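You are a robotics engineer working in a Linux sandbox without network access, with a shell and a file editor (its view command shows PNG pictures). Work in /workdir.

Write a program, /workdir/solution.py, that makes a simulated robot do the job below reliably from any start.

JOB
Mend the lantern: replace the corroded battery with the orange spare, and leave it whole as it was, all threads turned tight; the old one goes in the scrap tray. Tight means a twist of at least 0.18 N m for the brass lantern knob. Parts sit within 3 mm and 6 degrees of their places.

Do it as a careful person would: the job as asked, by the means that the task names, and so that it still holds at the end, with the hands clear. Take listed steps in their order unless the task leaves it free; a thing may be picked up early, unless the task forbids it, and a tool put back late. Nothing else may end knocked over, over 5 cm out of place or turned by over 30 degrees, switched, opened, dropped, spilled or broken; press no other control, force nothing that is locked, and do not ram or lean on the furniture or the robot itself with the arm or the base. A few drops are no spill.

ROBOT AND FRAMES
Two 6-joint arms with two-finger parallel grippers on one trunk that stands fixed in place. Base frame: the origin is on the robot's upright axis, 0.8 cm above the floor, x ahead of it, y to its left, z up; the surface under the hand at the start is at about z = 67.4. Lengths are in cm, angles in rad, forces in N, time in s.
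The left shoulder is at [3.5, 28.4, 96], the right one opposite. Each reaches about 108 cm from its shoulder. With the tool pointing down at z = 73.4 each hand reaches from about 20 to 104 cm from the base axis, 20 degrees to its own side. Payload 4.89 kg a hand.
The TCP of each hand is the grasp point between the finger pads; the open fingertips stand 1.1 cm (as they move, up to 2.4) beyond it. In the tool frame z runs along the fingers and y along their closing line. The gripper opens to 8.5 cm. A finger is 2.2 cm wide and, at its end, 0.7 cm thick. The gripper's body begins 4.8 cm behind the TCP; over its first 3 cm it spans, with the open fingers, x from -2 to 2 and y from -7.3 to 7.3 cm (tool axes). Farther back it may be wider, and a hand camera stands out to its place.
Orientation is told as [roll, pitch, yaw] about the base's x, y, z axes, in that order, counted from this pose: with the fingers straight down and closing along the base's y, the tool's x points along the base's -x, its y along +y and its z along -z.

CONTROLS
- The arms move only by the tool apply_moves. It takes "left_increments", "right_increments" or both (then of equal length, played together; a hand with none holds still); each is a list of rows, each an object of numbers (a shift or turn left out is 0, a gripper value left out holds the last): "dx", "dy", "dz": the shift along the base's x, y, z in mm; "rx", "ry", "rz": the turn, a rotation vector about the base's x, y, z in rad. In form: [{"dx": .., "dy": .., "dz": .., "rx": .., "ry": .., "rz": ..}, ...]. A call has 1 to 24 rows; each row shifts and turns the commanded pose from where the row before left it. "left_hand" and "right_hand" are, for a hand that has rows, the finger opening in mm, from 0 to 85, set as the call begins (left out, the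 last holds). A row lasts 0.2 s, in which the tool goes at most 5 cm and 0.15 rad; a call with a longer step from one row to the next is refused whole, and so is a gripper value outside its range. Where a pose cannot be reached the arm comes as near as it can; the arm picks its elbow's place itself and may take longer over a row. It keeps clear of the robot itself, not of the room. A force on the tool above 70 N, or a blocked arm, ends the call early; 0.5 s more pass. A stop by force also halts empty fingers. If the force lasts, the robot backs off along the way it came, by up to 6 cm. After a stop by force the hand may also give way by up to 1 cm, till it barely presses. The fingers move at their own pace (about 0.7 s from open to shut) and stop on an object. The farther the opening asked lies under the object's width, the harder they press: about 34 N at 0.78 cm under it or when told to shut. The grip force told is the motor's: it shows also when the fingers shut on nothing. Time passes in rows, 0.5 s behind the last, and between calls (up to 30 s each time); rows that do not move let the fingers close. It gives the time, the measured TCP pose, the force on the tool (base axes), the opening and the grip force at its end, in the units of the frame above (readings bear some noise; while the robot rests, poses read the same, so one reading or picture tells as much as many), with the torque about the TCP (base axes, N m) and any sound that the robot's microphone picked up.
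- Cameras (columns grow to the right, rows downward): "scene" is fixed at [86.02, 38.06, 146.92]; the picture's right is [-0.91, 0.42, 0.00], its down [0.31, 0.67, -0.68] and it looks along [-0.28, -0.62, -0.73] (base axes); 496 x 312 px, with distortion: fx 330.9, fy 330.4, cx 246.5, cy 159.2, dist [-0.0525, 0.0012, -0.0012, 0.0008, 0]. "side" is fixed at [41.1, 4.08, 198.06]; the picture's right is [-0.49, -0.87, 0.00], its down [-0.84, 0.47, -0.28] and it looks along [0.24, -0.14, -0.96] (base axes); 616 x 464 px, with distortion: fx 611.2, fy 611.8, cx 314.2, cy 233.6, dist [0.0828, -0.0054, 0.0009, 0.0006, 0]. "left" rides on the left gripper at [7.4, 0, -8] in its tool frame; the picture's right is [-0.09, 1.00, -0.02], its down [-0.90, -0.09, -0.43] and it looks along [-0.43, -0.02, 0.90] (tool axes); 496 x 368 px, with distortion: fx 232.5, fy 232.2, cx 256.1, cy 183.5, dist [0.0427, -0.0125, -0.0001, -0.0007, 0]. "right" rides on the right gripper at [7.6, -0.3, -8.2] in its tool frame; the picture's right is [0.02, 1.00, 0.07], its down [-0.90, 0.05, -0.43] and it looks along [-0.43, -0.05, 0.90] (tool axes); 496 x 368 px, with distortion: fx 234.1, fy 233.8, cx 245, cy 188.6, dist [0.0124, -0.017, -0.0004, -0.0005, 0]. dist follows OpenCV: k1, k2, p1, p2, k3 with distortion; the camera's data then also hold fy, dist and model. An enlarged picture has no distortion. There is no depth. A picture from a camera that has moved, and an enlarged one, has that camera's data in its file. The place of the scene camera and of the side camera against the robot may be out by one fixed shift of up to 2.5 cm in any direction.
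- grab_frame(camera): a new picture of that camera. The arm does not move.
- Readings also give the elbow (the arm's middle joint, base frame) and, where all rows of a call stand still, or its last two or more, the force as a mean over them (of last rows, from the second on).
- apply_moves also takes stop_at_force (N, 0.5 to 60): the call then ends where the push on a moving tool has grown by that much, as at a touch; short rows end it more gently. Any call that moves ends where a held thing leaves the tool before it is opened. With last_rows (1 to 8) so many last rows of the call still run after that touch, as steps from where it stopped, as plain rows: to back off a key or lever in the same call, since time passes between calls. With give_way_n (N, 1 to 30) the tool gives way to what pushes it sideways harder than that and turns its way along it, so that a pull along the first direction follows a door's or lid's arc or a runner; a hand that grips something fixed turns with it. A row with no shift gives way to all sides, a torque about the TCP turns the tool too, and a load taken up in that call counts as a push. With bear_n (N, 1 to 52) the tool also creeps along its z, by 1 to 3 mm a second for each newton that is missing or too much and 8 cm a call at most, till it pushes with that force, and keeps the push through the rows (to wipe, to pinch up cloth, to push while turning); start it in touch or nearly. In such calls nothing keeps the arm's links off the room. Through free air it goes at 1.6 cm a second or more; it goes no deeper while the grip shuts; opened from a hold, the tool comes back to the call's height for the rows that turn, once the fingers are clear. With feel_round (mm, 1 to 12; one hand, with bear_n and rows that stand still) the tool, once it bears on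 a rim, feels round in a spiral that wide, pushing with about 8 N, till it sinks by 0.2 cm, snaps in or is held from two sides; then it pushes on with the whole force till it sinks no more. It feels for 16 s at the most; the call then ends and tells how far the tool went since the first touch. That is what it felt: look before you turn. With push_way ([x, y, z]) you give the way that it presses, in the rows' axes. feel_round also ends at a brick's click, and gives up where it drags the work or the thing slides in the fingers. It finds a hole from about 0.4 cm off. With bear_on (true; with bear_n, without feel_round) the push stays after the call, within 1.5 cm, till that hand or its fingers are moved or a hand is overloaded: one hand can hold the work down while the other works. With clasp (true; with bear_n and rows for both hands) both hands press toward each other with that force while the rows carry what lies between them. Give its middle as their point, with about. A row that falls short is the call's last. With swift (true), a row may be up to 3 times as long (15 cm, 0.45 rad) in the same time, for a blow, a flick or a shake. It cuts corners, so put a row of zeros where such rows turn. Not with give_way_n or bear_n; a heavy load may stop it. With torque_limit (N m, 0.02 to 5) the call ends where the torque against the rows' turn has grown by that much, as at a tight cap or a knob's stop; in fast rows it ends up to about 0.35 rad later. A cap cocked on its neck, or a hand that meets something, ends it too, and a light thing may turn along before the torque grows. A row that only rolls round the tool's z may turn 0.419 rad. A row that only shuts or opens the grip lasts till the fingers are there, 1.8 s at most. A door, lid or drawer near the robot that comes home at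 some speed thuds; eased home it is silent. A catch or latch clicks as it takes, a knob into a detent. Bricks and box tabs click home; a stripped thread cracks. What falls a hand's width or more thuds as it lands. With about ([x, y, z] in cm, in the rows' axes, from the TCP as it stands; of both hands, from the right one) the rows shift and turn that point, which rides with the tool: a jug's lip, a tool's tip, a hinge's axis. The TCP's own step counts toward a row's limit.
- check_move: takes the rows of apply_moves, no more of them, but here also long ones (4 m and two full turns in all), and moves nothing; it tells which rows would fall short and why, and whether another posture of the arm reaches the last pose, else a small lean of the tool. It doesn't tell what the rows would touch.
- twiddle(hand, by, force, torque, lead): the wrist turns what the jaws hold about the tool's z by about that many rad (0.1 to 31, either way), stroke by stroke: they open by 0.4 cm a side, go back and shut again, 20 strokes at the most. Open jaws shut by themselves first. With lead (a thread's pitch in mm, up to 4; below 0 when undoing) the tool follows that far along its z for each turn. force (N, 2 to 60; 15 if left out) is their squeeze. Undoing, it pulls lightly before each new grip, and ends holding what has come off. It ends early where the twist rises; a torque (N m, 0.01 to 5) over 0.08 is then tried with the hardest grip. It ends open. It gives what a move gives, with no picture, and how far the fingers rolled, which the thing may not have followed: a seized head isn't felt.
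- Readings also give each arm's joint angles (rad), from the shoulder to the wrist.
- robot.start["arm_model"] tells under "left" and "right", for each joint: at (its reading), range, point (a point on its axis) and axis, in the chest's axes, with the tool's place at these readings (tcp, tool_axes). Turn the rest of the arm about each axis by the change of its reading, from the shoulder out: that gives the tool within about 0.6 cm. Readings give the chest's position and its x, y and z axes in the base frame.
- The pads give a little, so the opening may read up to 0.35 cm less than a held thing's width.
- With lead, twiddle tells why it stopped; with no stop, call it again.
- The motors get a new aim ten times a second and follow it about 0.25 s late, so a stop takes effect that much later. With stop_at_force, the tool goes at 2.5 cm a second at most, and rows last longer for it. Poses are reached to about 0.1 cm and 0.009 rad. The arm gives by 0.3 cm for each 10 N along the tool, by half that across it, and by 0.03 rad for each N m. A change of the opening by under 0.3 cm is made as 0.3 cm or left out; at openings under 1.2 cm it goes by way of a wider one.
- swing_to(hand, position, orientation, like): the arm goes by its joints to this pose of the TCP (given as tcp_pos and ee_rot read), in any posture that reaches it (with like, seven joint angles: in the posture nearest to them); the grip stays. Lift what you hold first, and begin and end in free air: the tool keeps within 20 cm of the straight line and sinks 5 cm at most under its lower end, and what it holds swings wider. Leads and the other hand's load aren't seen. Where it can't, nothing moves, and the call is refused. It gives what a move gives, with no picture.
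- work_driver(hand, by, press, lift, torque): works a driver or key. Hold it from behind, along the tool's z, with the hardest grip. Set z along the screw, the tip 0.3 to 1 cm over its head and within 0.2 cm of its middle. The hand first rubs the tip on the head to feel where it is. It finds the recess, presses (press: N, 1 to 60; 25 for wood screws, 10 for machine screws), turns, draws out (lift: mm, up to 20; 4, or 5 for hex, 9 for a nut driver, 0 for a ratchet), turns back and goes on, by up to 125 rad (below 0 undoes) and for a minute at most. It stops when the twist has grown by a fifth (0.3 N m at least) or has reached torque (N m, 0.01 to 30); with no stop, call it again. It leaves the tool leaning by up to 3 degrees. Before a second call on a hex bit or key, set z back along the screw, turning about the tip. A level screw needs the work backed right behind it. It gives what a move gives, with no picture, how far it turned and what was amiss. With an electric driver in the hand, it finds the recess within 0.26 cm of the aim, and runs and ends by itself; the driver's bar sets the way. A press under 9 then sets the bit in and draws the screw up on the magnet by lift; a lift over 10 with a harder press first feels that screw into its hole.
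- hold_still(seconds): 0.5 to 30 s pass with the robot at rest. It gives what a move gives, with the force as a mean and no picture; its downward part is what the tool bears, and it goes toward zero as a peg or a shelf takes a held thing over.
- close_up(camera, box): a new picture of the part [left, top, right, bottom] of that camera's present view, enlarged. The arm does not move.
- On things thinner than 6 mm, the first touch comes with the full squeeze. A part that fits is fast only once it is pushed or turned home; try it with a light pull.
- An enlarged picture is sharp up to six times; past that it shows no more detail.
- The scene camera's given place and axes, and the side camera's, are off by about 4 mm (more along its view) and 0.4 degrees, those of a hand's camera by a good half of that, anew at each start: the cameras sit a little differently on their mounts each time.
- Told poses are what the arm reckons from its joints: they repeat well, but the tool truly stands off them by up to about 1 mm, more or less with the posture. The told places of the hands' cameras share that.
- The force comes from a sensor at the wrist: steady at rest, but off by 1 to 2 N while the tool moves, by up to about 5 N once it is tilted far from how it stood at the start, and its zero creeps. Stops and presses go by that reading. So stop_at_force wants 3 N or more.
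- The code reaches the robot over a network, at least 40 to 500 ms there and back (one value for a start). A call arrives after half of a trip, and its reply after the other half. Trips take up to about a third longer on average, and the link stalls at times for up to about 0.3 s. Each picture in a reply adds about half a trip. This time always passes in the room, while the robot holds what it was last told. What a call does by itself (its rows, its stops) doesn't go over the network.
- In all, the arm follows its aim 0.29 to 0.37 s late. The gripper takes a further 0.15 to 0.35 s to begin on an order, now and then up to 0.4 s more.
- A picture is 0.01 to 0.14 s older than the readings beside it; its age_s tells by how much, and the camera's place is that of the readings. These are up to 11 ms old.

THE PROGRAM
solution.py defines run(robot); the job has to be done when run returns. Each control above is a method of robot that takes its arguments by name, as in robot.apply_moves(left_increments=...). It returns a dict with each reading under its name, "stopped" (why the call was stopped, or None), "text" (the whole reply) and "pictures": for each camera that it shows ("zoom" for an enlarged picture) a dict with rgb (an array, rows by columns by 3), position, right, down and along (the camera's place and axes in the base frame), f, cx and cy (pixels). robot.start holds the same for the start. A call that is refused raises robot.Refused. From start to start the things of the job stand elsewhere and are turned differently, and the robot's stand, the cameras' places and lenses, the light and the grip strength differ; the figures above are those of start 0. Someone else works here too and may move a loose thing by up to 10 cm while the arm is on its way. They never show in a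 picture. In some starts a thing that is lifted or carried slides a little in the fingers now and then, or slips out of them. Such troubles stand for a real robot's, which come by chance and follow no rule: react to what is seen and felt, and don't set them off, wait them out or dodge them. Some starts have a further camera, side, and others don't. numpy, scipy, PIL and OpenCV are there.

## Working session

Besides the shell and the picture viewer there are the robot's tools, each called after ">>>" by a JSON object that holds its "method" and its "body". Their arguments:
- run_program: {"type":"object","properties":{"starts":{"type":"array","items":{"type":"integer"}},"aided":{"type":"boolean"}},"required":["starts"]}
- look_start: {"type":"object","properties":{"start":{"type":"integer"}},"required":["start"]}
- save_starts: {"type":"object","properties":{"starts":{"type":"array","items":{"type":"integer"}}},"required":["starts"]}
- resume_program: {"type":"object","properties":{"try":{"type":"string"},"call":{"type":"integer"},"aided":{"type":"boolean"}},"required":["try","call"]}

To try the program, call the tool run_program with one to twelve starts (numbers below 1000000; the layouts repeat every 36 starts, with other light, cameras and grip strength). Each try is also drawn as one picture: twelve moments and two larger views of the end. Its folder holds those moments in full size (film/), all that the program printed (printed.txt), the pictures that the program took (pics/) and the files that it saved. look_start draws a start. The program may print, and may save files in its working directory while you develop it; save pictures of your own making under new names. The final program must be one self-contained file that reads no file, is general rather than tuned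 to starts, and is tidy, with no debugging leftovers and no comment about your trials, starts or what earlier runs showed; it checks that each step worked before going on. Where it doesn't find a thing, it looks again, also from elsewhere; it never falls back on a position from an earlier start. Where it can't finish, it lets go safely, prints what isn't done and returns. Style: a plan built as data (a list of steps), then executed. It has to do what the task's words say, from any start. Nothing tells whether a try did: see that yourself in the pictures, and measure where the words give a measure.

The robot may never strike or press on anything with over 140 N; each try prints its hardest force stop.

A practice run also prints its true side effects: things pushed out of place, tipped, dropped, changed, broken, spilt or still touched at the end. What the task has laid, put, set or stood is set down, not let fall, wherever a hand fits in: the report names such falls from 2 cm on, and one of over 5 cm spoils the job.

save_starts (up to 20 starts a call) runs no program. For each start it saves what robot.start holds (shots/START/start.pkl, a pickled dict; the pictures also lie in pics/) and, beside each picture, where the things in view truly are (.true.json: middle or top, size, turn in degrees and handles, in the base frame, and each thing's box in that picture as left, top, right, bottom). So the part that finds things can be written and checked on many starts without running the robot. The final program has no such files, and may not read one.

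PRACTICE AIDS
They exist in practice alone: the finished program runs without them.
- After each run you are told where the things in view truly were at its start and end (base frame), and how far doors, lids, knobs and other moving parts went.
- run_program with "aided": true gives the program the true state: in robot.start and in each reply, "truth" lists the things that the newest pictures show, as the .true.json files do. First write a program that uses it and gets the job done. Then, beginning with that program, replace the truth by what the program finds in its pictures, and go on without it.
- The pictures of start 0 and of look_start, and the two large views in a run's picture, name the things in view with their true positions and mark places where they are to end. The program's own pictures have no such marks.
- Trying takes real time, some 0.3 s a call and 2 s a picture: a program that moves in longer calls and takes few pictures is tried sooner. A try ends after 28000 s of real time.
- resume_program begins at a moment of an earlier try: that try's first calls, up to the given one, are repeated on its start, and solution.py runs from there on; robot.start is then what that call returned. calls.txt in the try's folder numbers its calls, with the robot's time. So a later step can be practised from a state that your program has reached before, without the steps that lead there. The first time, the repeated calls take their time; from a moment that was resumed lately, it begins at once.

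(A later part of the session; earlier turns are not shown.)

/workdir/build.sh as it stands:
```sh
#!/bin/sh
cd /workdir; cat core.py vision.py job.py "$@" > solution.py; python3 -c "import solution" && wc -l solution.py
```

```bash
cd /workdir && ./build.sh && cp solution.py solution_047.py && awk 'length>120' solution.py; grep -n -i -E "truth|open\(|pickle|debug|start [0-9]|TODO|_log" solution.py; python3 -m pyflakes solution.py 2>/dev/null; cat vision.py; ls runs | sed 's/.*_start//' | sort -n | uniq | tr '\n' ' '; ls shots | sort -n | tr '\n' ' '; free -m
```

```text
1584 solution.py


# ---------------------------------------------------------------- pictures

SLANTS = 12
CHANCE_EDGE = 0.2


def values_at(image, pixels):
    """The image's values at a table of pixels; NaN outside it."""
    return cv2.remap(image, pixels.astype(np.float32), None, cv2.INTER_LINEAR, borderValue=(np.nan,) * 4)


def blur(image, width):
    return cv2.GaussianBlur(image, (0, 0), width)


def plan_grid(middle, reach, step):
    """Level points round the middle; `reach` is one half width, or one for x and one for y."""
    x, y = np.meshgrid(*(step * np.arange(-(r // step), r // step + 1) for r in np.ones(2) * reach), indexing="ij")
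    return middle + np.dstack([x, y, 0 * x])


class View:
    """An enlarged picture of a hand camera."""

    def __init__(self, picture, arm):
        self.arm, self.picture = arm, picture
        self.tool_place, self.tool_axes, self.opening = arm.position, arm.axes, arm.opening

    @property
    def colours(self):
        return self.picture["rgb"].astype(np.float32)

    @property
    def tones(self):
        return np.log(self.colours + 8)

    @property
    def camera(self):
        """The camera's place and axes, corrected for how it truly sits on its bracket."""
        axes = np.column_stack([self.picture[k] for k in ("right", "down", "along")])
        shift, turn = self.arm.mount_error.reshape(2, 3)
        return self.picture["position"] + axes @ shift, axes @ Rotation.from_rotvec(turn).as_matrix()

    def project(self, points):
        place, axes = self.camera
        seen = (points - place) @ axes
        return self.picture["f"] * seen[..., :2] / seen[..., 2:].clip(0.1) + [self.picture["cx"], self.picture["cy"]]

    def sample(self, image, points):
        return values_at(image, self.project(points))

    def shows(self, point, margin=0):
        frame = np.array(self.picture["rgb"].shape[1::-1])
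        return bool(np.all(abs(self.project(point) - frame / 2) < frame / 2 + margin))

    def pixel_size(self, point):
        return np.linalg.norm(point - self.camera[0]) / self.picture["f"]

    def in_fingers(self, points):
        x, y, z = np.moveaxis((points - self.tool_place) @ self.tool_axes, -1, 0)
        behind, outward = tip_reach(self.opening) + 0.1 - z, abs(y) - self.opening / 2
        return (behind > 0) & (outward > 0.05) & (outward < 0.9 + behind) & (abs(x) < 1.2 + 0.5 * (outward > 0.7))

    @cached_property
    def warmth(self):
        """How much each pixel's red exceeds its green, and its green its blue."""
        return -np.diff(blur(self.tones, 1.5))

    @cached_property
    def edges(self):
        """For each of SLANTS directions, how clearly an edge runs that way at each pixel, from 0 to 255."""
        x, y = np.meshgrid(*[np.arange(-9.0, 10.0)] * 2)
        tones, strength = self.tones, []
        for slant in np.arange(SLANTS) * np.pi / SLANTS:
            along, across = x * np.cos(slant) + y * np.sin(slant), y * np.cos(slant) - x * np.sin(slant)
            slope = cv2.filter2D(tones, -1, across * np.exp(-across ** 2 / 2.5 - along ** 2 / 32))
            strength.append(np.sqrt(cv2.transform(slope * slope, np.ones((1, 3)))))
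        strength = np.array(strength)
        usual = blur(strength.mean(axis=0), 5) + 0.5 * np.median(strength[:, ::4, ::4]) + 1e-6
        return np.array([np.rint(255 * each ** 2 / (each ** 2 + 2 * usual ** 2)).astype(np.uint8) for each in strength])

    def edges_near(self, pixels, along, reach):
        """For each pixel of an outline: the edge next to it, the direction across that, and a weight."""
        across = along[:, ::-1] * [-1, 1]
        steps = np.arange(-reach - 2, reach + 2.1, 0.25)
        strips = np.mean([values_at(self.colours, (pixels + shift * along)[:, None] + steps[:, None] * across[:, None])
                          for shift in range(-4, 5)], axis=0)
        slope = np.linalg.norm(ndimage.gaussian_filter1d(strips, 3, axis=1, order=1), axis=2)
        slope = np.where(np.isnan(slope).any(axis=1, keepdims=True), 0.0, slope)
        peaks = slope * (slope == ndimage.maximum_filter1d(slope, 5, axis=1))
        best = np.argmax(np.sqrt(peaks) * np.exp(-(steps / reach) ** 2), axis=1)
        strength = peaks[np.arange(len(best)), best]
        return pixels + steps[best, None] * across, across, strength / (strength + 0.2)


# ---------------------------------------------------------------- round things

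CLEAR_HUE = {"orange": 0.3, "grey": 0.2}


@dataclass(frozen=True)
class Drum:
    """A cylinder about a thing's axis. One without height is a circle drawn on the thing."""
    radius: float
    bottom: float
    top: float
    dome: float = 0.0
    clear: bool = False
    hue: str = None

    def raised(self, by):
        return replace(self, bottom=self.bottom + by, top=self.top + by)

    def lines(self, eye):
        """Points and directions of its rims and flanks, seen from the eye."""
        angles = np.linspace(0, 2 * np.pi, int(14 + 10 * self.radius), endpoint=False)
        outward = np.column_stack([np.cos(angles), np.sin(angles), 0 * angles])
        rise = np.arctan2(self.dome * (-outward @ eye).clip(0), self.radius * abs(eye[2] - self.top))[:, None]
        yield self.radius * np.cos(rise) * outward + (self.top + self.dome * np.sin(rise)) * UP, np.cross(UP, outward)
        if self.top > self.bottom:
            yield self.radius * outward + self.bottom * UP, np.cross(UP, outward)
            distance = np.hypot(*eye[:2])
            count = int(6 * (self.top - self.bottom) * max(distance - self.radius, 0) / np.linalg.norm(eye))
            heights = np.linspace(self.bottom, self.top, count + 2)[1:-1, None]
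            for side in (-1, 1) if count else ():
                flank = heading(np.arctan2(eye[1], eye[0]) + side * np.arccos(self.radius / distance))
                yield self.radius * flank + heights * UP, np.tile(UP, (count, 1))


@dataclass
class Body:
    """A stack of drums somewhere: the middle of its underside, its scale along its axes, and those axes."""
    drums: list
    base: np.ndarray
    scale: np.ndarray
    axes: np.ndarray = field(default_factory=lambda: np.eye(3))

    @property
    def radius(self):
        return max(drum.radius for drum in self.drums) * self.scale[0]

    @property
    def height(self):
        return max(drum.top + drum.dome for drum in self.drums) * self.scale[2]

    @property
    def axis(self):
        return self.axes[:, 2]

    @property
    def is_lying(self):
        return abs(self.axis[2]) < 0.5

    @property
    def turn(self):
        """The direction in plan toward which its top points."""
        return np.arctan2(self.axis[1], self.axis[0])

    @property
    def middle(self):
        return self.base + self.axis * self.height / 2

    @property
    def underside(self):
        """The point below its middle on the level that it rests on."""
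        return self.middle - (abs(self.axis[2]) * self.height / 2 + np.hypot(*self.axis[:2]) * self.radius) * UP

    def resting(self, point, tilt=0.0, turn=0.0):
        """The body resting on this point, its top tilted toward the direction `turn`."""
        body = replace(self, axes=Rotation.from_euler("yz", [tilt, turn]).as_matrix())
        return replace(body, base=body.base + point - body.underside)

    def spread(self, points):
        return (points * self.scale) @ self.axes.T

    def outline(self, view):
        """Points and directions of the lines that the view can see, in the body's own frame."""
        eye = (view.camera[0] - self.base) @ self.axes / self.scale
        points, ways = map(np.vstack, zip(*(line for drum in self.drums for line in drum.lines(eye))))
        rays = points + np.geomspace(0.005, 0.8, 40)[:, None, None] * (eye - points)
        radii, heights = np.hypot(rays[..., 0], rays[..., 1]), rays[..., 2]
        hidden = view.in_fingers(self.base + self.spread(rays))
        for drum in self.drums:
            if not drum.clear:
                hidden |= (radii < drum.radius - 0.02) & (heights > drum.bottom) & (heights < drum.top)
        shown = ~hidden.any(axis=0)
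        return points[shown], ways[shown]

    def trace(self, view, points, ways):
        """The pixels of an outline and its unit directions in the picture."""
        pixels = view.project(self.base + self.spread(points))
        along = view.project(self.base + self.spread(points + 0.01 * ways)) - pixels
        return pixels, unit(along)

    def likeness(self, view, bases):
        """How well the picture's edges and colours bear the body out, for a table of bases near its own."""
        points, ways = self.outline(view)
        along = self.trace(view, points, ways)[1]
        slants = np.rint(np.arctan2(along[:, 1], along[:, 0]) * SLANTS / np.pi).astype(int) % SLANTS
        x, y = np.moveaxis(np.rint(view.project(bases[:, :, None] + self.spread(points))).astype(int), -1, 0)
        _, height, width = view.edges.shape
        inside = (x >= 0) & (x < width) & (y >= 0) & (y < height)
        support = view.edges[slants, y * inside, x * inside] / np.float32(255) - CHANCE_EDGE
        score = np.sum(inside * support, axis=-1) / (len(points) + 5)
        for drum in self.drums:
            if drum.hue:
                score *= np.clip(np.nan_to_num(self.hue_contrast(drum, view, bases)) / CLEAR_HUE[drum.hue], 0.2, 1.0)
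        return score

    def hue_contrast(self, drum, view, bases):
        """How much warmer an orange drum is than the body's top, or what lies to both sides than a grey one."""
        across = drum.radius * unit(np.cross((view.camera[0] - self.base) @ self.axes, UP))
        strips = np.array([[view.sample(view.warmth, bases + self.spread(z * UP + offset * across))
                            for z in np.linspace(drum.bottom, drum.top, 5)] for offset in (-1.7, -0.6, 0.0, 0.6, 1.7)])
        if drum.hue == "orange":
            top = view.sample(view.warmth, bases + self.height * self.axis)
            return strips[1:4].min(axis=-1).max(axis=(0, 1)) - top.min(axis=-1)
        return (strips[::4].mean(axis=1).min(axis=0) - strips[1:4].mean(axis=0).min(axis=0)).max(axis=-1)

    def likeness_map(self, view, grid):
        """The likeness for each base of a wide grid, worked out tile by tile."""
        scores = np.zeros(grid.shape[:2], np.float32)
        for i, j in np.ndindex(*-(-np.array(scores.shape) // 32)):
            tile = np.s_[32 * i:32 * i + 32, 32 * j:32 * j + 32]
            body = replace(self, base=grid[tile].mean(axis=(0, 1)))
            if view.shows(body.base, margin=60):
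                scores[tile] = body.likeness(view, grid[tile])
        return scores

    def best_near(self, view, reach):
        """The best likeness within level reach of the base, and the body moved there."""
        grid = plan_grid(self.base, reach, 1.5 * view.pixel_size(self.base))
        scores = self.likeness_map(view, grid)
        return scores.max(), replace(self, base=grid.reshape(-1, 3)[scores.argmax()])


def fit(sightings, posed, spreads, known=lambda body: []):
    """Fits the body posed(changes) to the edges next to the (view, body) sightings.

    `spreads` are the changes' likely sizes; `known` gives further misses that ought to be zero.
    """
    def misses(guess):
        body = posed(guess * spreads)
        gaps = np.hstack([weights * np.sum((view.project(body.base + body.spread(points)) - edges) * across, axis=1)
                          for view, points, edges, across, weights in matches])
        return np.r_[guess / 2, known(body), tolerance * np.sign(gaps) * np.sqrt(np.log1p((gaps / tolerance) ** 2))]

    guess = np.zeros(len(spreads))
    for reach, tolerance in ((2.5, 2.0), (2.5, 0.6), (2.0, 0.5), (1.5, 0.4)):
        matches = []
        for view, body in sightings:
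            points, ways = body.outline(view)
            matches.append((view, points, *view.edges_near(*body.trace(view, points, ways), reach)))
        guess = least_squares(misses, guess, max_nfev=20).x
        sightings = [(view, posed(guess * spreads)) for view, _ in sightings]
    return posed(guess * spreads)


def fit_place(sightings):
    """The sighted body, moved level onto its edges."""
    body = sightings[-1][1]
    return fit(sightings, lambda shift: replace(body, base=body.base + [*shift, 0.0]), np.ones(2))


def calibrate(views, body, known):
    """Fits a body's place and size together with the camera's seat on its bracket."""
    sizes = [replace(body, scale=np.array([wide, wide, high]))
             for wide in np.arange(0.88, 1.13, 0.03) for high in np.arange(0.83, 1.13, 0.04)]
    body = max((size.best_near(views[0], 1.5) for size in sizes), key=lambda found: found[0])[1]

    def posed(change):
        views[0].arm.mount_error = change[5:]
        return replace(body, base=body.base + change[:3], scale=body.scale + change[[3, 3, 4]])

    sightings = [(view, body.best_near(view, 1.5)[1]) for view in views]
    return fit(sightings, posed, np.repeat([1.0, 0.05, 0.2, 0.004], [3, 2, 3, 3]), known)


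def likely_places(bodies, views, grid, allowed=True, count=1):
    """The best few (likeness, body) over a grid of table points; each body's base is counted from such a point."""
    maps = []
    for body in bodies:
        each = [ndimage.maximum_filter(body.likeness_map(view, grid + body.base), 5) for view in views]
        maps.append(np.sort(each, axis=0)[-2:].mean(axis=0))
    which, scores = np.argmax(maps, axis=0), blur(np.max(maps, axis=0), 0.7) * allowed
    for _ in range(count):
        best = np.unravel_index(scores.argmax(), scores.shape)
        body = bodies[which[best]]
        yield scores[best], replace(body, base=grid[best] + body.base)
        scores[apart(grid, grid[best]) < 3.0] = 0.0


# ---------------------------------------------------------------- the table and the tray

TRAY_HALF_SIZE = (5.8, 4.6)


def disc(radius):
    return cv2.getStructuringElement(cv2.MORPH_ELLIPSE, (2 * int(radius) + 1,) * 2)


def mean_of_seen(layers):
    """The mean of stacked maps, leaving out the NaN of what a view doesn't show."""
    return np.nansum(layers, axis=0) / np.isfinite(layers).sum(axis=0).clip(1)


class Table:
    """The table top, found where the wood grain of neighbouring views coincides.

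    Its charts tell for each point how far it is from the top's edge (`inset`) and from things on it (`room`).
    Its front edge lies at the distance `front` along the direction `inward`.
    """
    STEP = 0.25

    def __init__(self, views, middle, reach):
        grains = []
        for view in views:
            grain = np.gradient(blur(view.tones.mean(axis=2), 1.8), axis=1)
            grain -= blur(grain, 6)
            grains.append(grain / np.sqrt(blur(grain ** 2, 6) + 1e-9))

        def agreement(z, step):
            grid = plan_grid(at_height(middle, z), reach, step)
            seen = [view.sample(grain, grid) for view, grain in zip(views, grains)]
            return mean_of_seen([seen[i] * seen[i + 1] for i in range(len(views) - 1)
                                 if views[i].arm is views[i + 1].arm])

        self.z = max(middle[2] + np.arange(-12, 12, 0.1), key=lambda z: agreement(z, 0.7).sum())
        self.grid = plan_grid(at_height(middle, self.z), reach, self.STEP)
        agreed = agreement(self.z, self.STEP)
        wood = (blur(agreed, 1 / self.STEP) > 0.3).astype(np.uint8)
        wood = cv2.morphologyEx(wood, cv2.MORPH_OPEN, disc(3 / self.STEP))
        if not wood.any():
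            raise Trouble("the table is not in sight")
        top = cv2.fillConvexPoly(0 * wood, cv2.convexHull(cv2.findNonZero(wood)), 1)
        contrast = mean_of_seen([np.linalg.norm(np.gradient(view.sample(blur(view.tones, 2), self.grid), axis=(0, 1)),
                                                axis=(0, 3)) for view in views])
        self.inset = self.STEP * ndimage.distance_transform_edt(top)
        clutter = ndimage.binary_fill_holes((contrast > 0.2) & (self.inset > 2))
        self.room = self.STEP * ndimage.distance_transform_edt(~clutter)
        self.inward, self.front = self.front_edge(self.STEP * ndimage.distance_transform_edt(agreed != 0) > 3.0)

    def front_edge(self, well_seen):
        """The longest straight stretch of the top's outline that faces the robot, and is no mere end of the views."""
        outline = self.inset == self.STEP
        ways = np.array([heading(turn) for turn in np.arange(-1.3, 1.3, 0.005)])
        fronts = np.min(self.grid[outline] @ ways.T, axis=0)
        lengths = self.STEP * np.exp(-(self.grid[outline & well_seen] @ ways.T - fronts) ** 2).sum(axis=0)
        if lengths.max() < 20.0:
            raise Trouble("the table's edge is not in sight")
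        return ways[lengths.argmax()], fronts[lengths.argmax()]

    def depth(self, points):
        """How far the points lie behind the front edge."""
        return points @ self.inward - self.front

    def read(self, chart, points):
        """The value of one of the table's charts at these points."""
        cells = np.moveaxis((points - self.grid[0, 0])[..., :2] / self.STEP, -1, 0)
        return ndimage.map_coordinates(chart, cells, order=0)

    def find_tray(self, views):
        """The middle of the four red walls of the tray and the area of what lies in it, or None."""
        red = mean_of_seen([view.sample(blur(view.tones[..., 0] - view.tones[..., 1], 1.5), self.grid + 1.5 * UP)
                            for view in views]).astype(np.float32)
        redder = (red - np.median(red[(red != 0) & (self.inset > 0)])).clip(0.0, 0.4)
        offsets = plan_grid(np.zeros(3), 10.0, self.STEP)
        scores = []
        for turn in np.arange(0, np.pi, 0.15):
            walls = []
            for side in range(4):
                distance, half_length = np.roll(TRAY_HALF_SIZE, side)
                beyond, along = (offsets @ heading(turn + (side + quarter) * np.pi / 2) for quarter in (0, 1))
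                wall, outside = ((abs(beyond - distance - gap) < 0.6) & (abs(along) < half_length)
                                 for gap in (-0.4, 1.1))
                walls.append(cv2.filter2D(redder, -1, wall / wall.sum() - outside / outside.sum()))
            scores.append(np.sort(walls, axis=0)[:2].mean(axis=0))
        scores = np.max(scores, axis=0) * (self.inset > 0)
        middle = self.grid.reshape(-1, 3)[scores.argmax()]
        dull = cv2.morphologyEx(red, cv2.MORPH_BLACKHAT, disc(1.3 / self.STEP)) > 0.2
        return (middle, np.sum(dull[apart(self.grid, middle) < 4.3]) * self.STEP ** 2) if scores.max() > 0.13 else None
0 1 2 3 4 5 6 7 8 9 10 11 12 13 14 15 16 17 18 19 20 21 22 23 24 25 26 27 28 29 30 31 32 33 34 35 37 39 40 41 42 44 47 48 51 52 54 55 57 58 59 60 61 62 63 64 65 66 72 74 76 78 79 80 82 85 87 88 89 91 93 109 110 111 113 115 117 119 120 122 126 127 129 144 145 148 149 152 153 154 157 158 160 165 180 182 183 186 187 191 192 195 197 198 199 216 217 218 219 220 221 222 223 226 227 230 235 255 256 302 303 304 305 306 307 308 309 324 325 326 327 328 329 330 331 332 333 334 345 0 1 2 3 4 5 6 7 8 9 10 11 12 13 14 15 16 17 18 19                total        used        free      shared  buff/cache   available
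Mem:            3983         396        2923          13         912        3587
Swap:              0           0           0
```

>>> {"method": "run_program", "body": {"starts": [335,336,337,346,347,348,349,350,351,352,353,369]}}

```text
start 335: the program ran to its end; ended at 414 s after 184 calls; force stops 0; side effects: none; picture: runs/047_start335/film.png
truly, at the start (base frame, cm): cast lantern foot middle [78.5, -15.4, 74.5], turned -116.0 degrees; clear lantern globe middle [78.5, -15.4, 73.7], turned -116.0 degrees; solar lantern hood middle [78.5, -15.4, 77.5], turned -116.0 degrees; orange spare middle [82.9, 10.9, 72.6], turned -30.0 degrees; brass lantern knob middle [78.5, -15.4, 79.5], turned 37.0 degrees; corroded battery middle [79.0, -14.3, 74.0], turned -116.0 degrees; scrap top [77.7, -28.9, 69.5], turned -83.0 degrees; scrap tray middle [77.7, -28.9, 70.2], turned -83.0 degrees; tachometer button middle [93.5, -32.0, 72.1], slid to -0.0 (shut 0.0, open 0.2); optical tachometer middle [94.5, -31.8, 70.6], turned -81.0 degrees; battery tester middle [92.0, -46.5, 70.6], turned -58.0 degrees; spare cell holder middle [83.8, 14.0, 70.3], turned -85.0 degrees; tester jaw middle [94.6, -47.9, 71.6], slid to 0.0 (shut 0.8, open 0.0)
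truly, at the end (base frame, cm): cast lantern foot middle [78.5, -15.4, 74.5], turned -116.0 degrees; clear lantern globe middle [1.9, -22.1, 7.1], turned -146.0 degrees; solar lantern hood middle [69.0, -19.9, 70.2], turned -119.0 degrees; orange spare middle [82.9, 10.9, 72.6], turned -30.0 degrees; brass lantern knob middle [83.2, -5.7, 70.0], turned -47.0 degrees; corroded battery middle [79.1, -14.4, 74.0], turned -116.0 degrees; scrap top [77.7, -28.9, 69.5], turned -83.0 degrees
truly, parts that move: tachometer button slides from 0 (shut) to 2 (open) mm: -0 at the start, -0 to -0 on the way, -0 at the end; tester jaw slides from 8 (shut) to 0 (open) mm: 0 at the start, 0 to 0 on the way, 0 at the end; copper pickup ring turns from -20 (shut) to 20 (open) degrees: 0.1 at the start, 0.1 to 0.1 on the way, 0.1 at the end
Trouble: stopped in row 17 (right hand): the held thing left the tool; the commanded pose is now the measured one
Trouble: stopped in row 15 (right hand): the held thing left the tool; the commanded pose is now the measured one
Trouble: the fingers missed the globe
Trouble: the fingers missed the globe
Not done: put the globe aside; lay the old battery in the scrap tray; put the spare in; put the globe back; put the hood back; set the knob on the rod; screw the knob tight; stand the lantern where it was; look the work over; take the hands away.

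start 336: the program ran to its end; ended at 893 s after 335 calls; force stops 0; side effects: none; picture: runs/047_start336/film.png
truly, at the start (base frame, cm): cast lantern foot middle [81.0, 10.1, 78.0], turned -114.0 degrees; clear lantern globe middle [81.0, 10.1, 77.3], turned -114.0 degrees; solar lantern hood middle [81.0, 10.1, 81.1], turned -114.0 degrees; orange spare middle [74.9, 34.2, 76.1], turned 4.0 degrees; brass lantern knob middle [81.0, 10.1, 83.2], turned 140.0 degrees; corroded battery middle [81.5, 11.2, 77.6], turned -114.0 degrees; scrap top [72.7, -12.8, 72.9], turned -112.0 degrees; spare cell holder middle [76.4, 34.0, 73.8], turned -82.0 degrees; light meter power button middle [90.4, 44.3, 74.6], slid to -0.0 (shut 0.0, open 0.2); light meter middle [92.6, 42.0, 74.0], turned -136.0 degrees; scrap tray middle [72.7, -12.8, 73.7], turned -112.0 degrees; red flashlight middle [92.2, 53.2, 74.2], turned 10.0 degrees
truly, at the end (base frame, cm): cast lantern foot middle [82.5, 10.7, 78.0], turned -114.0 degrees; clear lantern globe middle [82.6, 10.7, 77.3], turned -114.0 degrees; solar lantern hood middle [82.6, 10.8, 81.1], turned -117.0 degrees; orange spare middle [83.0, 11.8, 77.6], turned -115.0 degrees; brass lantern knob middle [82.5, 10.7, 83.1], turned 137.0 degrees; corroded battery middle [72.9, -13.1, 73.6], turned 36.0 degrees; scrap top [72.7, -12.8, 72.9], turned -112.0 degrees; spare cell holder middle [76.4, 34.0, 73.8], turned -82.0 degrees
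truly, parts that move: light meter power button slides from 0 (shut) to 2 (open) mm: -0 at the start, -0 to -0 on the way, -0 at the end; tachometer button slides from 0 (shut) to 2 (open) mm: -0 at the start, -0 to -0 on the way, -0 at the end; copper pickup ring turns from -20 (shut) to 20 (open) degrees: -0.9 at the start, -0.9 to -0.9 on the way, -0.9 at the end; tester jaw slides from 9 (shut) to 0 (open) mm: 0 at the start, 0 to 0 on the way, 0 at the end
The knob is tightened to 0.33 N m.
The lantern is mended.

start 337: the program ran to its end; ended at 801 s after 313 calls; force stops 0; side effects: none; picture: runs/047_start337/film.png
truly, at the start (base frame, cm): cast lantern foot middle [75.9, 13.1, 72.6], turned -59.0 degrees; clear lantern globe middle [75.9, 13.1, 71.9], turned -59.0 degrees; solar lantern hood middle [75.9, 13.1, 75.6], turned -59.0 degrees; orange spare middle [80.0, 34.4, 70.8], turned 163.0 degrees; brass lantern knob middle [75.9, 13.1, 77.6], turned 115.0 degrees; corroded battery middle [75.3, 14.1, 72.2], turned -59.0 degrees; scrap top [89.5, -3.7, 67.7], turned -64.0 degrees; spare cell holder middle [78.5, 36.7, 68.5], turned -102.0 degrees; scrap tray middle [89.5, -3.7, 68.4], turned -64.0 degrees; light meter middle [92.3, 48.0, 68.9], turned -38.0 degrees; flashlight button middle [91.7, 61.3, 70.2], slid to -0.0 (shut 0.0, open 0.2); red flashlight middle [90.5, 60.7, 69.0], turned 25.0 degrees
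truly, at the end (base frame, cm): cast lantern foot middle [76.2, 12.9, 72.6], turned -66.0 degrees; clear lantern globe middle [76.2, 12.8, 71.9], turned -67.0 degrees; solar lantern hood middle [76.2, 12.9, 75.6], turned -61.0 degrees; orange spare middle [75.7, 14.0, 72.2], turned 92.0 degrees; brass lantern knob middle [76.2, 12.9, 77.5], turned -163.0 degrees; corroded battery middle [89.5, -3.9, 68.4], turned -2.0 degrees; scrap top [89.5, -3.7, 67.7], turned -64.0 degrees
truly, parts that move: flashlight button slides from 0 (shut) to 2 (open) mm: -0 at the start, -0 to -0 on the way, -0 at the end; tachometer button slides from 0 (shut) to 2 (open) mm: -0 at the start, -0 to -0 on the way, -0 at the end; light meter power button slides from 0 (shut) to 2 (open) mm: -0 at the start, -0 to -0 on the way, -0 at the end; copper pickup ring turns from -20 (shut) to 20 (open) degrees: 0 at the start, 0 to 0 on the way, 0 at the end; tester jaw slides from 8 (shut) to 0 (open) mm: 0 at the start, 0 to 0 on the way, 0 at the end
The knob is tightened to 0.33 N m.
The lantern is mended.

start 346: the program ran to its end; ended at 745 s after 283 calls; force stops 0; side effects: none; picture: runs/047_start346/film.png
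truly, at the start (base frame, cm): cast lantern foot middle [70.6, 6.5, 72.1], turned -109.0 degrees; clear lantern globe middle [70.6, 6.5, 71.4], turned -109.0 degrees; solar lantern hood middle [70.6, 6.5, 74.9], turned -109.0 degrees; orange spare middle [70.7, 25.0, 70.4], turned -3.0 degrees; brass lantern knob middle [70.6, 6.5, 76.9], turned 53.0 degrees; corroded battery middle [70.9, 7.6, 71.7], turned -109.0 degrees; scrap top [73.9, -22.4, 67.5], turned -64.0 degrees; spare cell holder middle [69.9, 26.4, 68.3], turned -63.0 degrees; scrap tray middle [73.9, -22.4, 68.2], turned -64.0 degrees
truly, at the end (base frame, cm): cast lantern foot middle [70.7, 6.5, 72.1], turned -108.0 degrees; clear lantern globe middle [70.6, 6.5, 71.4], turned -108.0 degrees; solar lantern hood middle [70.6, 6.5, 74.9], turned -109.0 degrees; orange spare middle [71.0, 7.7, 71.7], turned -108.0 degrees; brass lantern knob middle [70.7, 6.5, 76.7], turned 132.0 degrees; corroded battery middle [74.1, -22.6, 68.1], turned 162.0 degrees; scrap top [73.9, -22.4, 67.5], turned -64.0 degrees; spare cell holder middle [69.9, 26.4, 68.3], turned -63.0 degrees
truly, parts that move: tachometer button slides from 0 (shut) to 2 (open) mm: -0 at the start, -0 to -0 on the way, -0 at the end; copper pickup ring turns from -20 (shut) to 20 (open) degrees: 0.7 at the start, 0.7 to 0.7 on the way, 0.7 at the end; light meter power button slides from 0 (shut) to 2 (open) mm: -0 at the start, -0 to -0 on the way, -0 at the end; tester jaw slides from 8 (shut) to 0 (open) mm: 0 at the start, 0 to 0 on the way, 0 at the end
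The knob is tightened to 0.38 N m.
The lantern is mended.

start 347: the program ran to its end; ended at 851 s after 353 calls; force stops 0; side effects: none; picture: runs/047_start347/film.png
truly, at the start (base frame, cm): cast lantern foot middle [72.2, 5.4, 70.2], turned -81.0 degrees; clear lantern globe middle [72.2, 5.4, 69.5], turned -81.0 degrees; solar lantern hood middle [72.2, 5.4, 73.1], turned -81.0 degrees; orange spare middle [74.1, 30.1, 68.4], turned 154.0 degrees; brass lantern knob middle [72.2, 5.4, 75.1], turned 121.0 degrees; corroded battery middle [72.0, 6.6, 69.8], turned -81.0 degrees; scrap top [80.5, -16.1, 65.4], turned -90.0 degrees; scrap tray middle [80.5, -16.1, 66.2], turned -90.0 degrees; spare cell holder middle [71.9, 30.4, 66.2], turned -54.0 degrees; tachometer button middle [95.7, -14.6, 68.1], slid to -0.0 (shut 0.0, open 0.2)
truly, at the end (base frame, cm): cast lantern foot middle [72.4, 5.5, 70.2], turned -85.0 degrees; clear lantern globe middle [72.5, 5.5, 69.5], turned -84.0 degrees; solar lantern hood middle [72.5, 5.5, 73.1], turned -72.0 degrees; orange spare middle [72.3, 6.7, 69.8], turned 68.0 degrees; brass lantern knob middle [72.4, 5.5, 74.9], turned -72.0 degrees; corroded battery middle [80.3, -15.8, 66.1], turned 37.0 degrees; scrap top [80.5, -16.1, 65.4], turned -90.0 degrees; spare cell holder middle [71.9, 30.4, 66.2], turned -54.0 degrees
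truly, parts that move: tachometer button slides from 0 (shut) to 2 (open) mm: -0 at the start, -0 to -0 on the way, -0 at the end; copper pickup ring turns from -20 (shut) to 20 (open) degrees: -0.3 at the start, -0.3 to -0.3 on the way, -0.3 at the end; light meter power button slides from 0 (shut) to 2 (open) mm: -0 at the start, -0 to -0 on the way, -0 at the end; flashlight button slides from 0 (shut) to 2 (open) mm: -0 at the start, -0 to -0 on the way, -0 at the end; tester jaw slides from 8 (shut) to 0 (open) mm: 0 at the start, 0 to 0 on the way, 0 at the end
Trouble: the fingers missed the knob
The knob is tightened to 0.33 N m.
The lantern is mended.

start 348: the program ran to its end; ended at 1066 s after 488 calls; force stops 0; side effects: none; picture: runs/047_start348/film.png
truly, at the start (base frame, cm): cast lantern foot middle [90.8, -14.1, 77.3], turned -99.0 degrees; clear lantern globe middle [90.8, -14.1, 76.6], turned -99.0 degrees; solar lantern hood middle [90.8, -14.1, 80.3], turned -99.0 degrees; orange spare middle [97.6, -0.5, 75.4], turned 13.0 degrees; brass lantern knob middle [90.8, -14.1, 82.3], turned -5.0 degrees; corroded battery middle [91.0, -12.9, 76.8], turned -99.0 degrees; scrap top [85.8, -43.9, 72.3], turned -100.0 degrees; scrap tray middle [85.8, -43.9, 73.0], turned -100.0 degrees
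truly, at the end (base frame, cm): cast lantern foot middle [88.7, -14.5, 77.3], turned -99.0 degrees; clear lantern globe middle [88.8, -14.5, 76.5], turned -171.0 degrees; solar lantern hood middle [88.8, -14.5, 80.3], turned 135.0 degrees; orange spare middle [88.9, -13.3, 76.8], turned -102.0 degrees; brass lantern knob middle [88.7, -14.5, 82.3], turned 53.0 degrees; corroded battery middle [86.0, -44.6, 72.9], turned -151.0 degrees; scrap top [85.6, -44.2, 72.3], turned -102.0 degrees
truly, parts that move: light meter power button slides from 0 (shut) to 2 (open) mm: -0 at the start, -0 to -0 on the way, -0 at the end; tachometer button slides from 0 (shut) to 2 (open) mm: -0 at the start, -0 to -0 on the way, -0 at the end; tester jaw slides from 8 (shut) to 0 (open) mm: 0 at the start, 0 to 0 on the way, 0 at the end
Trouble: stopped in row 8 (right hand): the held thing left the tool; the commanded pose is now the measured one
Trouble: stopped in row 15 (right hand): the held thing left the tool; the commanded pose is now the measured one
Trouble: the fingers missed the globe
The knob is tightened to 0.34 N m.
The lantern is mended.

start 349: the program ran to its end; ended at 962 s after 353 calls; force stops 0; side effects: none; picture: runs/047_start349/film.png
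truly, at the start (base frame, cm): cast lantern foot middle [87.3, -23.3, 72.1], turned -34.0 degrees; clear lantern globe middle [87.3, -23.3, 71.4], turned -34.0 degrees; solar lantern hood middle [87.3, -23.3, 75.1], turned -34.0 degrees; orange spare middle [93.1, -4.0, 70.3], turned -64.0 degrees; brass lantern knob middle [87.3, -23.3, 76.9], turned 118.0 degrees; corroded battery middle [86.3, -22.6, 71.7], turned -34.0 degrees; scrap top [79.8, -41.8, 67.3], turned -92.0 degrees; scrap tray middle [79.8, -41.8, 68.0], turned -92.0 degrees
truly, at the end (base frame, cm): cast lantern foot middle [87.6, -23.3, 72.1], turned -40.0 degrees; clear lantern globe middle [87.6, -23.3, 71.4], turned -40.0 degrees; solar lantern hood middle [87.6, -23.3, 75.0], turned -39.0 degrees; orange spare middle [86.7, -22.5, 71.7], turned -88.0 degrees; brass lantern knob middle [87.6, -23.3, 76.9], turned 72.0 degrees; corroded battery middle [80.2, -42.2, 68.0], turned 57.0 degrees; scrap top [79.9, -41.9, 67.3], turned -92.0 degrees
truly, parts that move: tachometer button slides from 0 (shut) to 2 (open) mm: -0 at the start, -0 to -0 on the way, -0 at the end; light meter power button slides from 0 (shut) to 2 (open) mm: -0 at the start, -0 to -0 on the way, -0 at the end; pickup leads turns from -4 (shut) to 30 (open) degrees: -0.3 at the start, -0.3 to -0.3 on the way, -0.3 at the end; flashlight button slides from 0 (shut) to 2 (open) mm: -0 at the start, -0 to -0 on the way, -0 at the end; tester jaw slides from 9 (shut) to 0 (open) mm: 0 at the start, 0 to 0 on the way, 0 at the end
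Trouble: stopped in row 12 (right hand): the held thing left the tool; the commanded pose is now the measured one
The knob is tightened to 0.35 N m.
The lantern is mended.

start 350: the program ran to its end; ended at 766 s after 302 calls; force stops 0; side effects: none; picture: runs/047_start350/film.png
truly, at the start (base frame, cm): cast lantern foot middle [87.3, 24.1, 71.4], turned -59.0 degrees; clear lantern globe middle [87.3, 24.1, 70.7], turned -59.0 degrees; solar lantern hood middle [87.3, 24.1, 74.2], turned -59.0 degrees; orange spare middle [86.1, 37.9, 69.7], turned -140.0 degrees; brass lantern knob middle [87.3, 24.1, 76.1], turned -73.0 degrees; corroded battery middle [86.6, 25.1, 71.0], turned -59.0 degrees; scrap top [89.3, -8.4, 66.8], turned -119.0 degrees; scrap tray middle [89.3, -8.4, 67.6], turned -119.0 degrees; spare cell holder middle [86.0, 39.6, 67.6], turned -88.0 degrees
truly, at the end (base frame, cm): cast lantern foot middle [87.4, 24.1, 71.4], turned -59.0 degrees; clear lantern globe middle [87.5, 24.1, 70.7], turned -60.0 degrees; solar lantern hood middle [87.4, 24.1, 74.1], turned -57.0 degrees; orange spare middle [86.8, 25.2, 71.0], turned 154.0 degrees; brass lantern knob middle [87.4, 24.1, 75.9], turned -172.0 degrees; corroded battery middle [89.4, -8.4, 67.5], turned 44.0 degrees; scrap top [89.3, -8.4, 66.8], turned -119.0 degrees
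truly, parts that move: light meter power button slides from 0 (shut) to 2 (open) mm: -0 at the start, -0 to -0 on the way, -0 at the end; copper pickup ring turns from -20 (shut) to 20 (open) degrees: -2.9 at the start, -2.9 to -2.9 on the way, -2.9 at the end; pickup leads turns from -4 (shut) to 30 (open) degrees: -1.3 at the start, -1.3 to -1.3 on the way, -1.3 at the end; tachometer button slides from 0 (shut) to 2 (open) mm: -0 at the start, -0 to -0 on the way, -0 at the end; tester jaw slides from 8 (shut) to 0 (open) mm: 0 at the start, 0 to 0 on the way, 0 at the end
Trouble: stopped in row 5 (left hand): the held thing left the tool; the commanded pose is now the measured one
The knob is tightened to 0.34 N m.
The lantern is mended.

start 351: the program ran to its end; ended at 728 s after 317 calls; force stops 0; side effects: none; picture: runs/047_start351/film.png
truly, at the start (base frame, cm): cast lantern foot middle [74.8, 6.6, 71.8], turned -91.0 degrees; clear lantern globe middle [74.8, 6.6, 71.1], turned -91.0 degrees; solar lantern hood middle [74.8, 6.6, 74.6], turned -91.0 degrees; orange spare middle [83.7, 20.6, 70.1], turned 53.0 degrees; brass lantern knob middle [74.8, 6.6, 76.5], turned 114.0 degrees; corroded battery middle [74.8, 7.8, 71.4], turned -91.0 degrees; scrap top [81.9, -17.6, 67.2], turned -120.0 degrees; scrap tray middle [81.9, -17.6, 67.9], turned -120.0 degrees
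truly, at the end (base frame, cm): cast lantern foot middle [74.9, 6.3, 71.8], turned -88.0 degrees; clear lantern globe middle [75.0, 6.3, 71.1], turned -88.0 degrees; solar lantern hood middle [75.0, 6.2, 74.6], turned -85.0 degrees; orange spare middle [74.9, 7.5, 71.4], turned -30.0 degrees; brass lantern knob middle [74.9, 6.3, 76.4], turned 123.0 degrees; corroded battery middle [82.4, -17.8, 67.8], turned 36.0 degrees; scrap top [81.9, -17.6, 67.2], turned -120.0 degrees
truly, parts that move: light meter power button slides from 0 (shut) to 2 (open) mm: -0 at the start, -0 to -0 on the way, -0 at the end; copper pickup ring turns from -20 (shut) to 20 (open) degrees: 1 at the start, 1 to 1 on the way, 1 at the end; tachometer button slides from 0 (shut) to 2 (open) mm: -0 at the start, -0 to -0 on the way, -0 at the end; flashlight button slides from 0 (shut) to 2 (open) mm: -0 at the start, -0 to -0 on the way, -0 at the end; tester jaw slides from 8 (shut) to 0 (open) mm: 0 at the start, 0 to 0 on the way, 0 at the end
The knob is tightened to 0.35 N m.
The lantern is mended.

start 352: the program ran to its end; ended at 720 s after 321 calls; force stops 0; side effects: none; picture: runs/047_start352/film.png
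truly, at the start (base frame, cm): cast lantern foot middle [87.9, -12.4, 73.0], turned -59.0 degrees; clear lantern globe middle [87.9, -12.4, 72.4], turned -59.0 degrees; solar lantern hood middle [87.9, -12.4, 75.8], turned -59.0 degrees; orange spare middle [90.7, 11.2, 71.4], turned -125.0 degrees; brass lantern knob middle [87.9, -12.4, 77.6], turned 133.0 degrees; scrap top [80.4, -35.1, 68.5], turned -135.0 degrees; scrap tray middle [80.4, -35.1, 69.2], turned -135.0 degrees
truly, at the end (base frame, cm): cast lantern foot middle [87.9, -12.2, 73.0], turned -76.0 degrees; clear lantern globe middle [87.8, -12.2, 72.4], turned -74.0 degrees; solar lantern hood middle [87.8, -12.2, 75.8], turned -69.0 degrees; orange spare middle [87.6, -11.0, 72.7], turned 134.0 degrees; brass lantern knob middle [87.9, -12.2, 77.6], turned 168.0 degrees; corroded battery middle [80.9, -35.3, 69.2], turned 62.0 degrees; scrap top [80.4, -35.1, 68.5], turned -135.0 degrees
truly, parts that move: pickup leads turns from -4 (shut) to 30 (open) degrees: -0.9 at the start, -0.9 to -0.9 on the way, -0.9 at the end; copper pickup ring turns from -20 (shut) to 20 (open) degrees: -1.7 at the start, -1.7 to -1.7 on the way, -1.7 at the end; tachometer button slides from 0 (shut) to 2 (open) mm: -0 at the start, -0 to -0 on the way, -0 at the end; light meter power button slides from 0 (shut) to 2 (open) mm: -0 at the start, -0 to -0 on the way, -0 at the end; flashlight button slides from 0 (shut) to 2 (open) mm: -0 at the start, -0 to -0 on the way, -0 at the end; tester jaw slides from 8 (shut) to 0 (open) mm: 0 at the start, 0 to 0 on the way, 0 at the end
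Trouble: the fingers missed the hood
The knob is tightened to 0.36 N m.
The lantern is mended.

start 353: the program ran to its end; ended at 740 s after 311 calls; force stops 0; side effects: none; picture: runs/047_start353/film.png
truly, at the start (base frame, cm): cast lantern foot middle [78.4, 3.5, 71.6], turned -103.0 degrees; clear lantern globe middle [78.4, 3.5, 70.9], turned -103.0 degrees; solar lantern hood middle [78.4, 3.5, 74.5], turned -103.0 degrees; orange spare middle [84.3, 22.4, 69.8], turned 168.0 degrees; brass lantern knob middle [78.4, 3.5, 76.5], turned 75.0 degrees; corroded battery middle [78.7, 4.7, 71.2], turned -103.0 degrees; scrap top [81.5, -12.1, 66.9], turned -135.0 degrees; scrap tray middle [81.5, -12.1, 67.6], turned -135.0 degrees; battery tester middle [92.3, -29.5, 67.7], turned -71.0 degrees; tester jaw middle [94.7, -31.7, 68.6], slid to 0.0 (shut 0.9, open 0.0); tachometer button middle [98.5, -19.9, 69.3], slid to -0.0 (shut 0.0, open 0.2); battery middle [89.3, -46.6, 67.5], turned -50.0 degrees; battery middle [86.0, -49.7, 67.5], turned -50.0 degrees; battery middle [87.8, -48.3, 67.5], turned -50.0 degrees; battery middle [91.5, -45.6, 67.5], turned -50.0 degrees; battery middle [93.0, -43.9, 67.5], turned -50.0 degrees
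truly, at the end (base frame, cm): cast lantern foot middle [78.5, 3.5, 71.6], turned -97.0 degrees; clear lantern globe middle [78.5, 3.5, 70.9], turned -97.0 degrees; solar lantern hood middle [78.5, 3.5, 74.5], turned -98.0 degrees; orange spare middle [78.6, 4.7, 71.2], turned 75.0 degrees; brass lantern knob middle [78.5, 3.5, 76.4], turned 36.0 degrees; corroded battery middle [81.4, -12.5, 67.5], turned 162.0 degrees; scrap top [81.5, -12.1, 66.9], turned -135.0 degrees
truly, parts that move: tester jaw slides from 9 (shut) to 0 (open) mm: 0 at the start, 0 to 0 on the way, 0 at the end; tachometer button slides from 0 (shut) to 2 (open) mm: -0 at the start, -0 to -0 on the way, -0 at the end; copper pickup ring turns from -20 (shut) to 20 (open) degrees: -0.5 at the start, -0.5 to -0.5 on the way, -0.5 at the end; light meter power button slides from 0 (shut) to 2 (open) mm: -0 at the start, -0 to -0 on the way, -0 at the end
The knob is tightened to 0.36 N m.
The lantern is mended.

start 369: the program ran to its end; ended at 924 s after 370 calls; force stops 0; side effects: none; picture: runs/047_start369/film.png
truly, at the start (base frame, cm): cast lantern foot middle [85.9, -2.2, 78.0], turned -98.0 degrees; clear lantern globe middle [85.9, -2.2, 77.2], turned -98.0 degrees; solar lantern hood middle [85.9, -2.2, 81.1], turned -98.0 degrees; orange spare middle [93.8, 11.1, 76.1], turned 165.0 degrees; brass lantern knob middle [85.9, -2.2, 83.2], turned -61.0 degrees; scrap top [86.6, -30.5, 72.9], turned -101.0 degrees
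truly, at the end (base frame, cm): cast lantern foot middle [83.7, -2.6, 78.0], turned -104.0 degrees; clear lantern globe middle [83.6, -2.7, 77.2], turned -104.0 degrees; solar lantern hood middle [83.7, -2.7, 81.0], turned -103.0 degrees; orange spare middle [84.0, -1.4, 77.5], turned 37.0 degrees; brass lantern knob middle [83.7, -2.6, 83.0], turned 61.0 degrees; corroded battery middle [85.4, -29.6, 73.6], turned -123.0 degrees; scrap top [86.6, -30.5, 72.9], turned -101.0 degrees
truly, parts that move: tachometer button slides from 0 (shut) to 2 (open) mm: -0 at the start, -0 to -0 on the way, -0 at the end; copper pickup ring turns from -20 (shut) to 20 (open) degrees: 0.1 at the start, 0.1 to 0.1 on the way, 0.1 at the end; light meter power button slides from 0 (shut) to 2 (open) mm: -0 at the start, -0 to -0 on the way, -0 at the end; tester jaw slides from 8 (shut) to 0 (open) mm: 0 at the start, 0 to 0 on the way, 0 at the end
Trouble: the fingers missed the hood
Trouble: the fingers missed the hood
The knob is tightened to 0.34 N m.
The lantern is mended.
```

```bash
cd /workdir; ls runs/047_start335/pics | tail -30; ls runs/047_start335/film; sed -n 95,184p runs/047_start335/calls.txt | tr '\n' ';'
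```

```text
164_zoom.json
164_zoom.png
167_zoom.json
167_zoom.png
169_zoom.json
169_zoom.png
171_zoom.json
171_zoom.png
173_zoom.json
173_zoom.png
176_zoom.json
176_zoom.png
178_zoom.json
178_zoom.png
180_zoom.json
180_zoom.png
182_zoom.json
182_zoom.png
185_zoom.json
185_zoom.png
187_zoom.json
187_zoom.png
189_zoom.json
189_zoom.png
191_zoom.json
191_zoom.png
204_zoom.json
204_zoom.png
206_zoom.json
206_zoom.png
00_0s.png
01_17s.png
02_50s.png
03_71s.png
04_93s.png
05_133s.png
06_177s.png
07_212s.png
08_254s.png
09_299s.png
10_353s.png
11_414s.png
95 231.8 s apply_moves;96 232.8 s apply_moves;97 235.5 s apply_moves;98 235.6 s close_up;99 237.3 s apply_moves;100 239.8 s apply_moves;101 241.6 s apply_moves;102 243.8 s apply_moves;103 246.9 s apply_moves;104 252.1 s apply_moves;105 254.3 s apply_moves;106 257.3 s apply_moves;107 259.8 s apply_moves;108 259.9 s close_up;109 261.6 s apply_moves;110 264.6 s apply_moves;111 266.7 s apply_moves;112 268.2 s apply_moves;113 272.2 s apply_moves;114 273.5 s apply_moves;115 275.2 s apply_moves;116 278.3 s apply_moves;117 278.5 s close_up;118 280.4 s apply_moves;119 280.6 s close_up;120 282.9 s apply_moves;121 283.0 s close_up;122 289.6 s apply_moves;123 289.7 s close_up;124 292.4 s apply_moves;125 292.5 s close_up;126 295.2 s apply_moves;127 298.8 s apply_moves;128 300.9 s apply_moves;129 302.4 s apply_moves;130 306.1 s apply_moves;131 307.4 s apply_moves;132 309.1 s apply_moves;133 312.2 s apply_moves;134 312.3 s close_up;135 314.3 s apply_moves;136 314.4 s close_up;137 316.8 s apply_moves;138 316.9 s close_up;139 323.8 s apply_moves;140 323.9 s close_up;141 326.5 s apply_moves;142 326.6 s close_up;143 331.7 s apply_moves;144 331.8 s close_up;145 334.4 s apply_moves;146 334.5 s close_up;147 339.7 s apply_moves;148 339.8 s close_up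;149 342.4 s apply_moves;150 342.5 s close_up;151 346.7 s apply_moves;152 346.8 s close_up;153 353.5 s apply_moves;154 353.6 s close_up;155 356.2 s apply_moves;156 356.3 s close_up;157 361.5 s apply_moves;158 361.6 s close_up;159 364.3 s apply_moves;160 364.5 s close_up;161 369.4 s apply_moves;162 373.9 s apply_moves;163 376.1 s apply_moves;164 377.0 s apply_moves;165 377.9 s apply_moves;166 379.3 s apply_moves;167 381.8 s apply_moves;168 383.1 s apply_moves;169 384.6 s apply_moves;170 386.2 s apply_moves;171 388.7 s apply_moves;172 388.8 s close_up;173 390.8 s apply_moves;174 390.9 s close_up;175 393.8 s apply_moves;176 398.4 s apply_moves;177 400.6 s apply_moves;178 401.9 s apply_moves;179 404.4 s apply_moves;180 405.8 s apply_moves;181 407.3 s apply_moves;182 408.9 s apply_moves;183 410.8 s apply_moves;184 413.7 s apply_moves;
```

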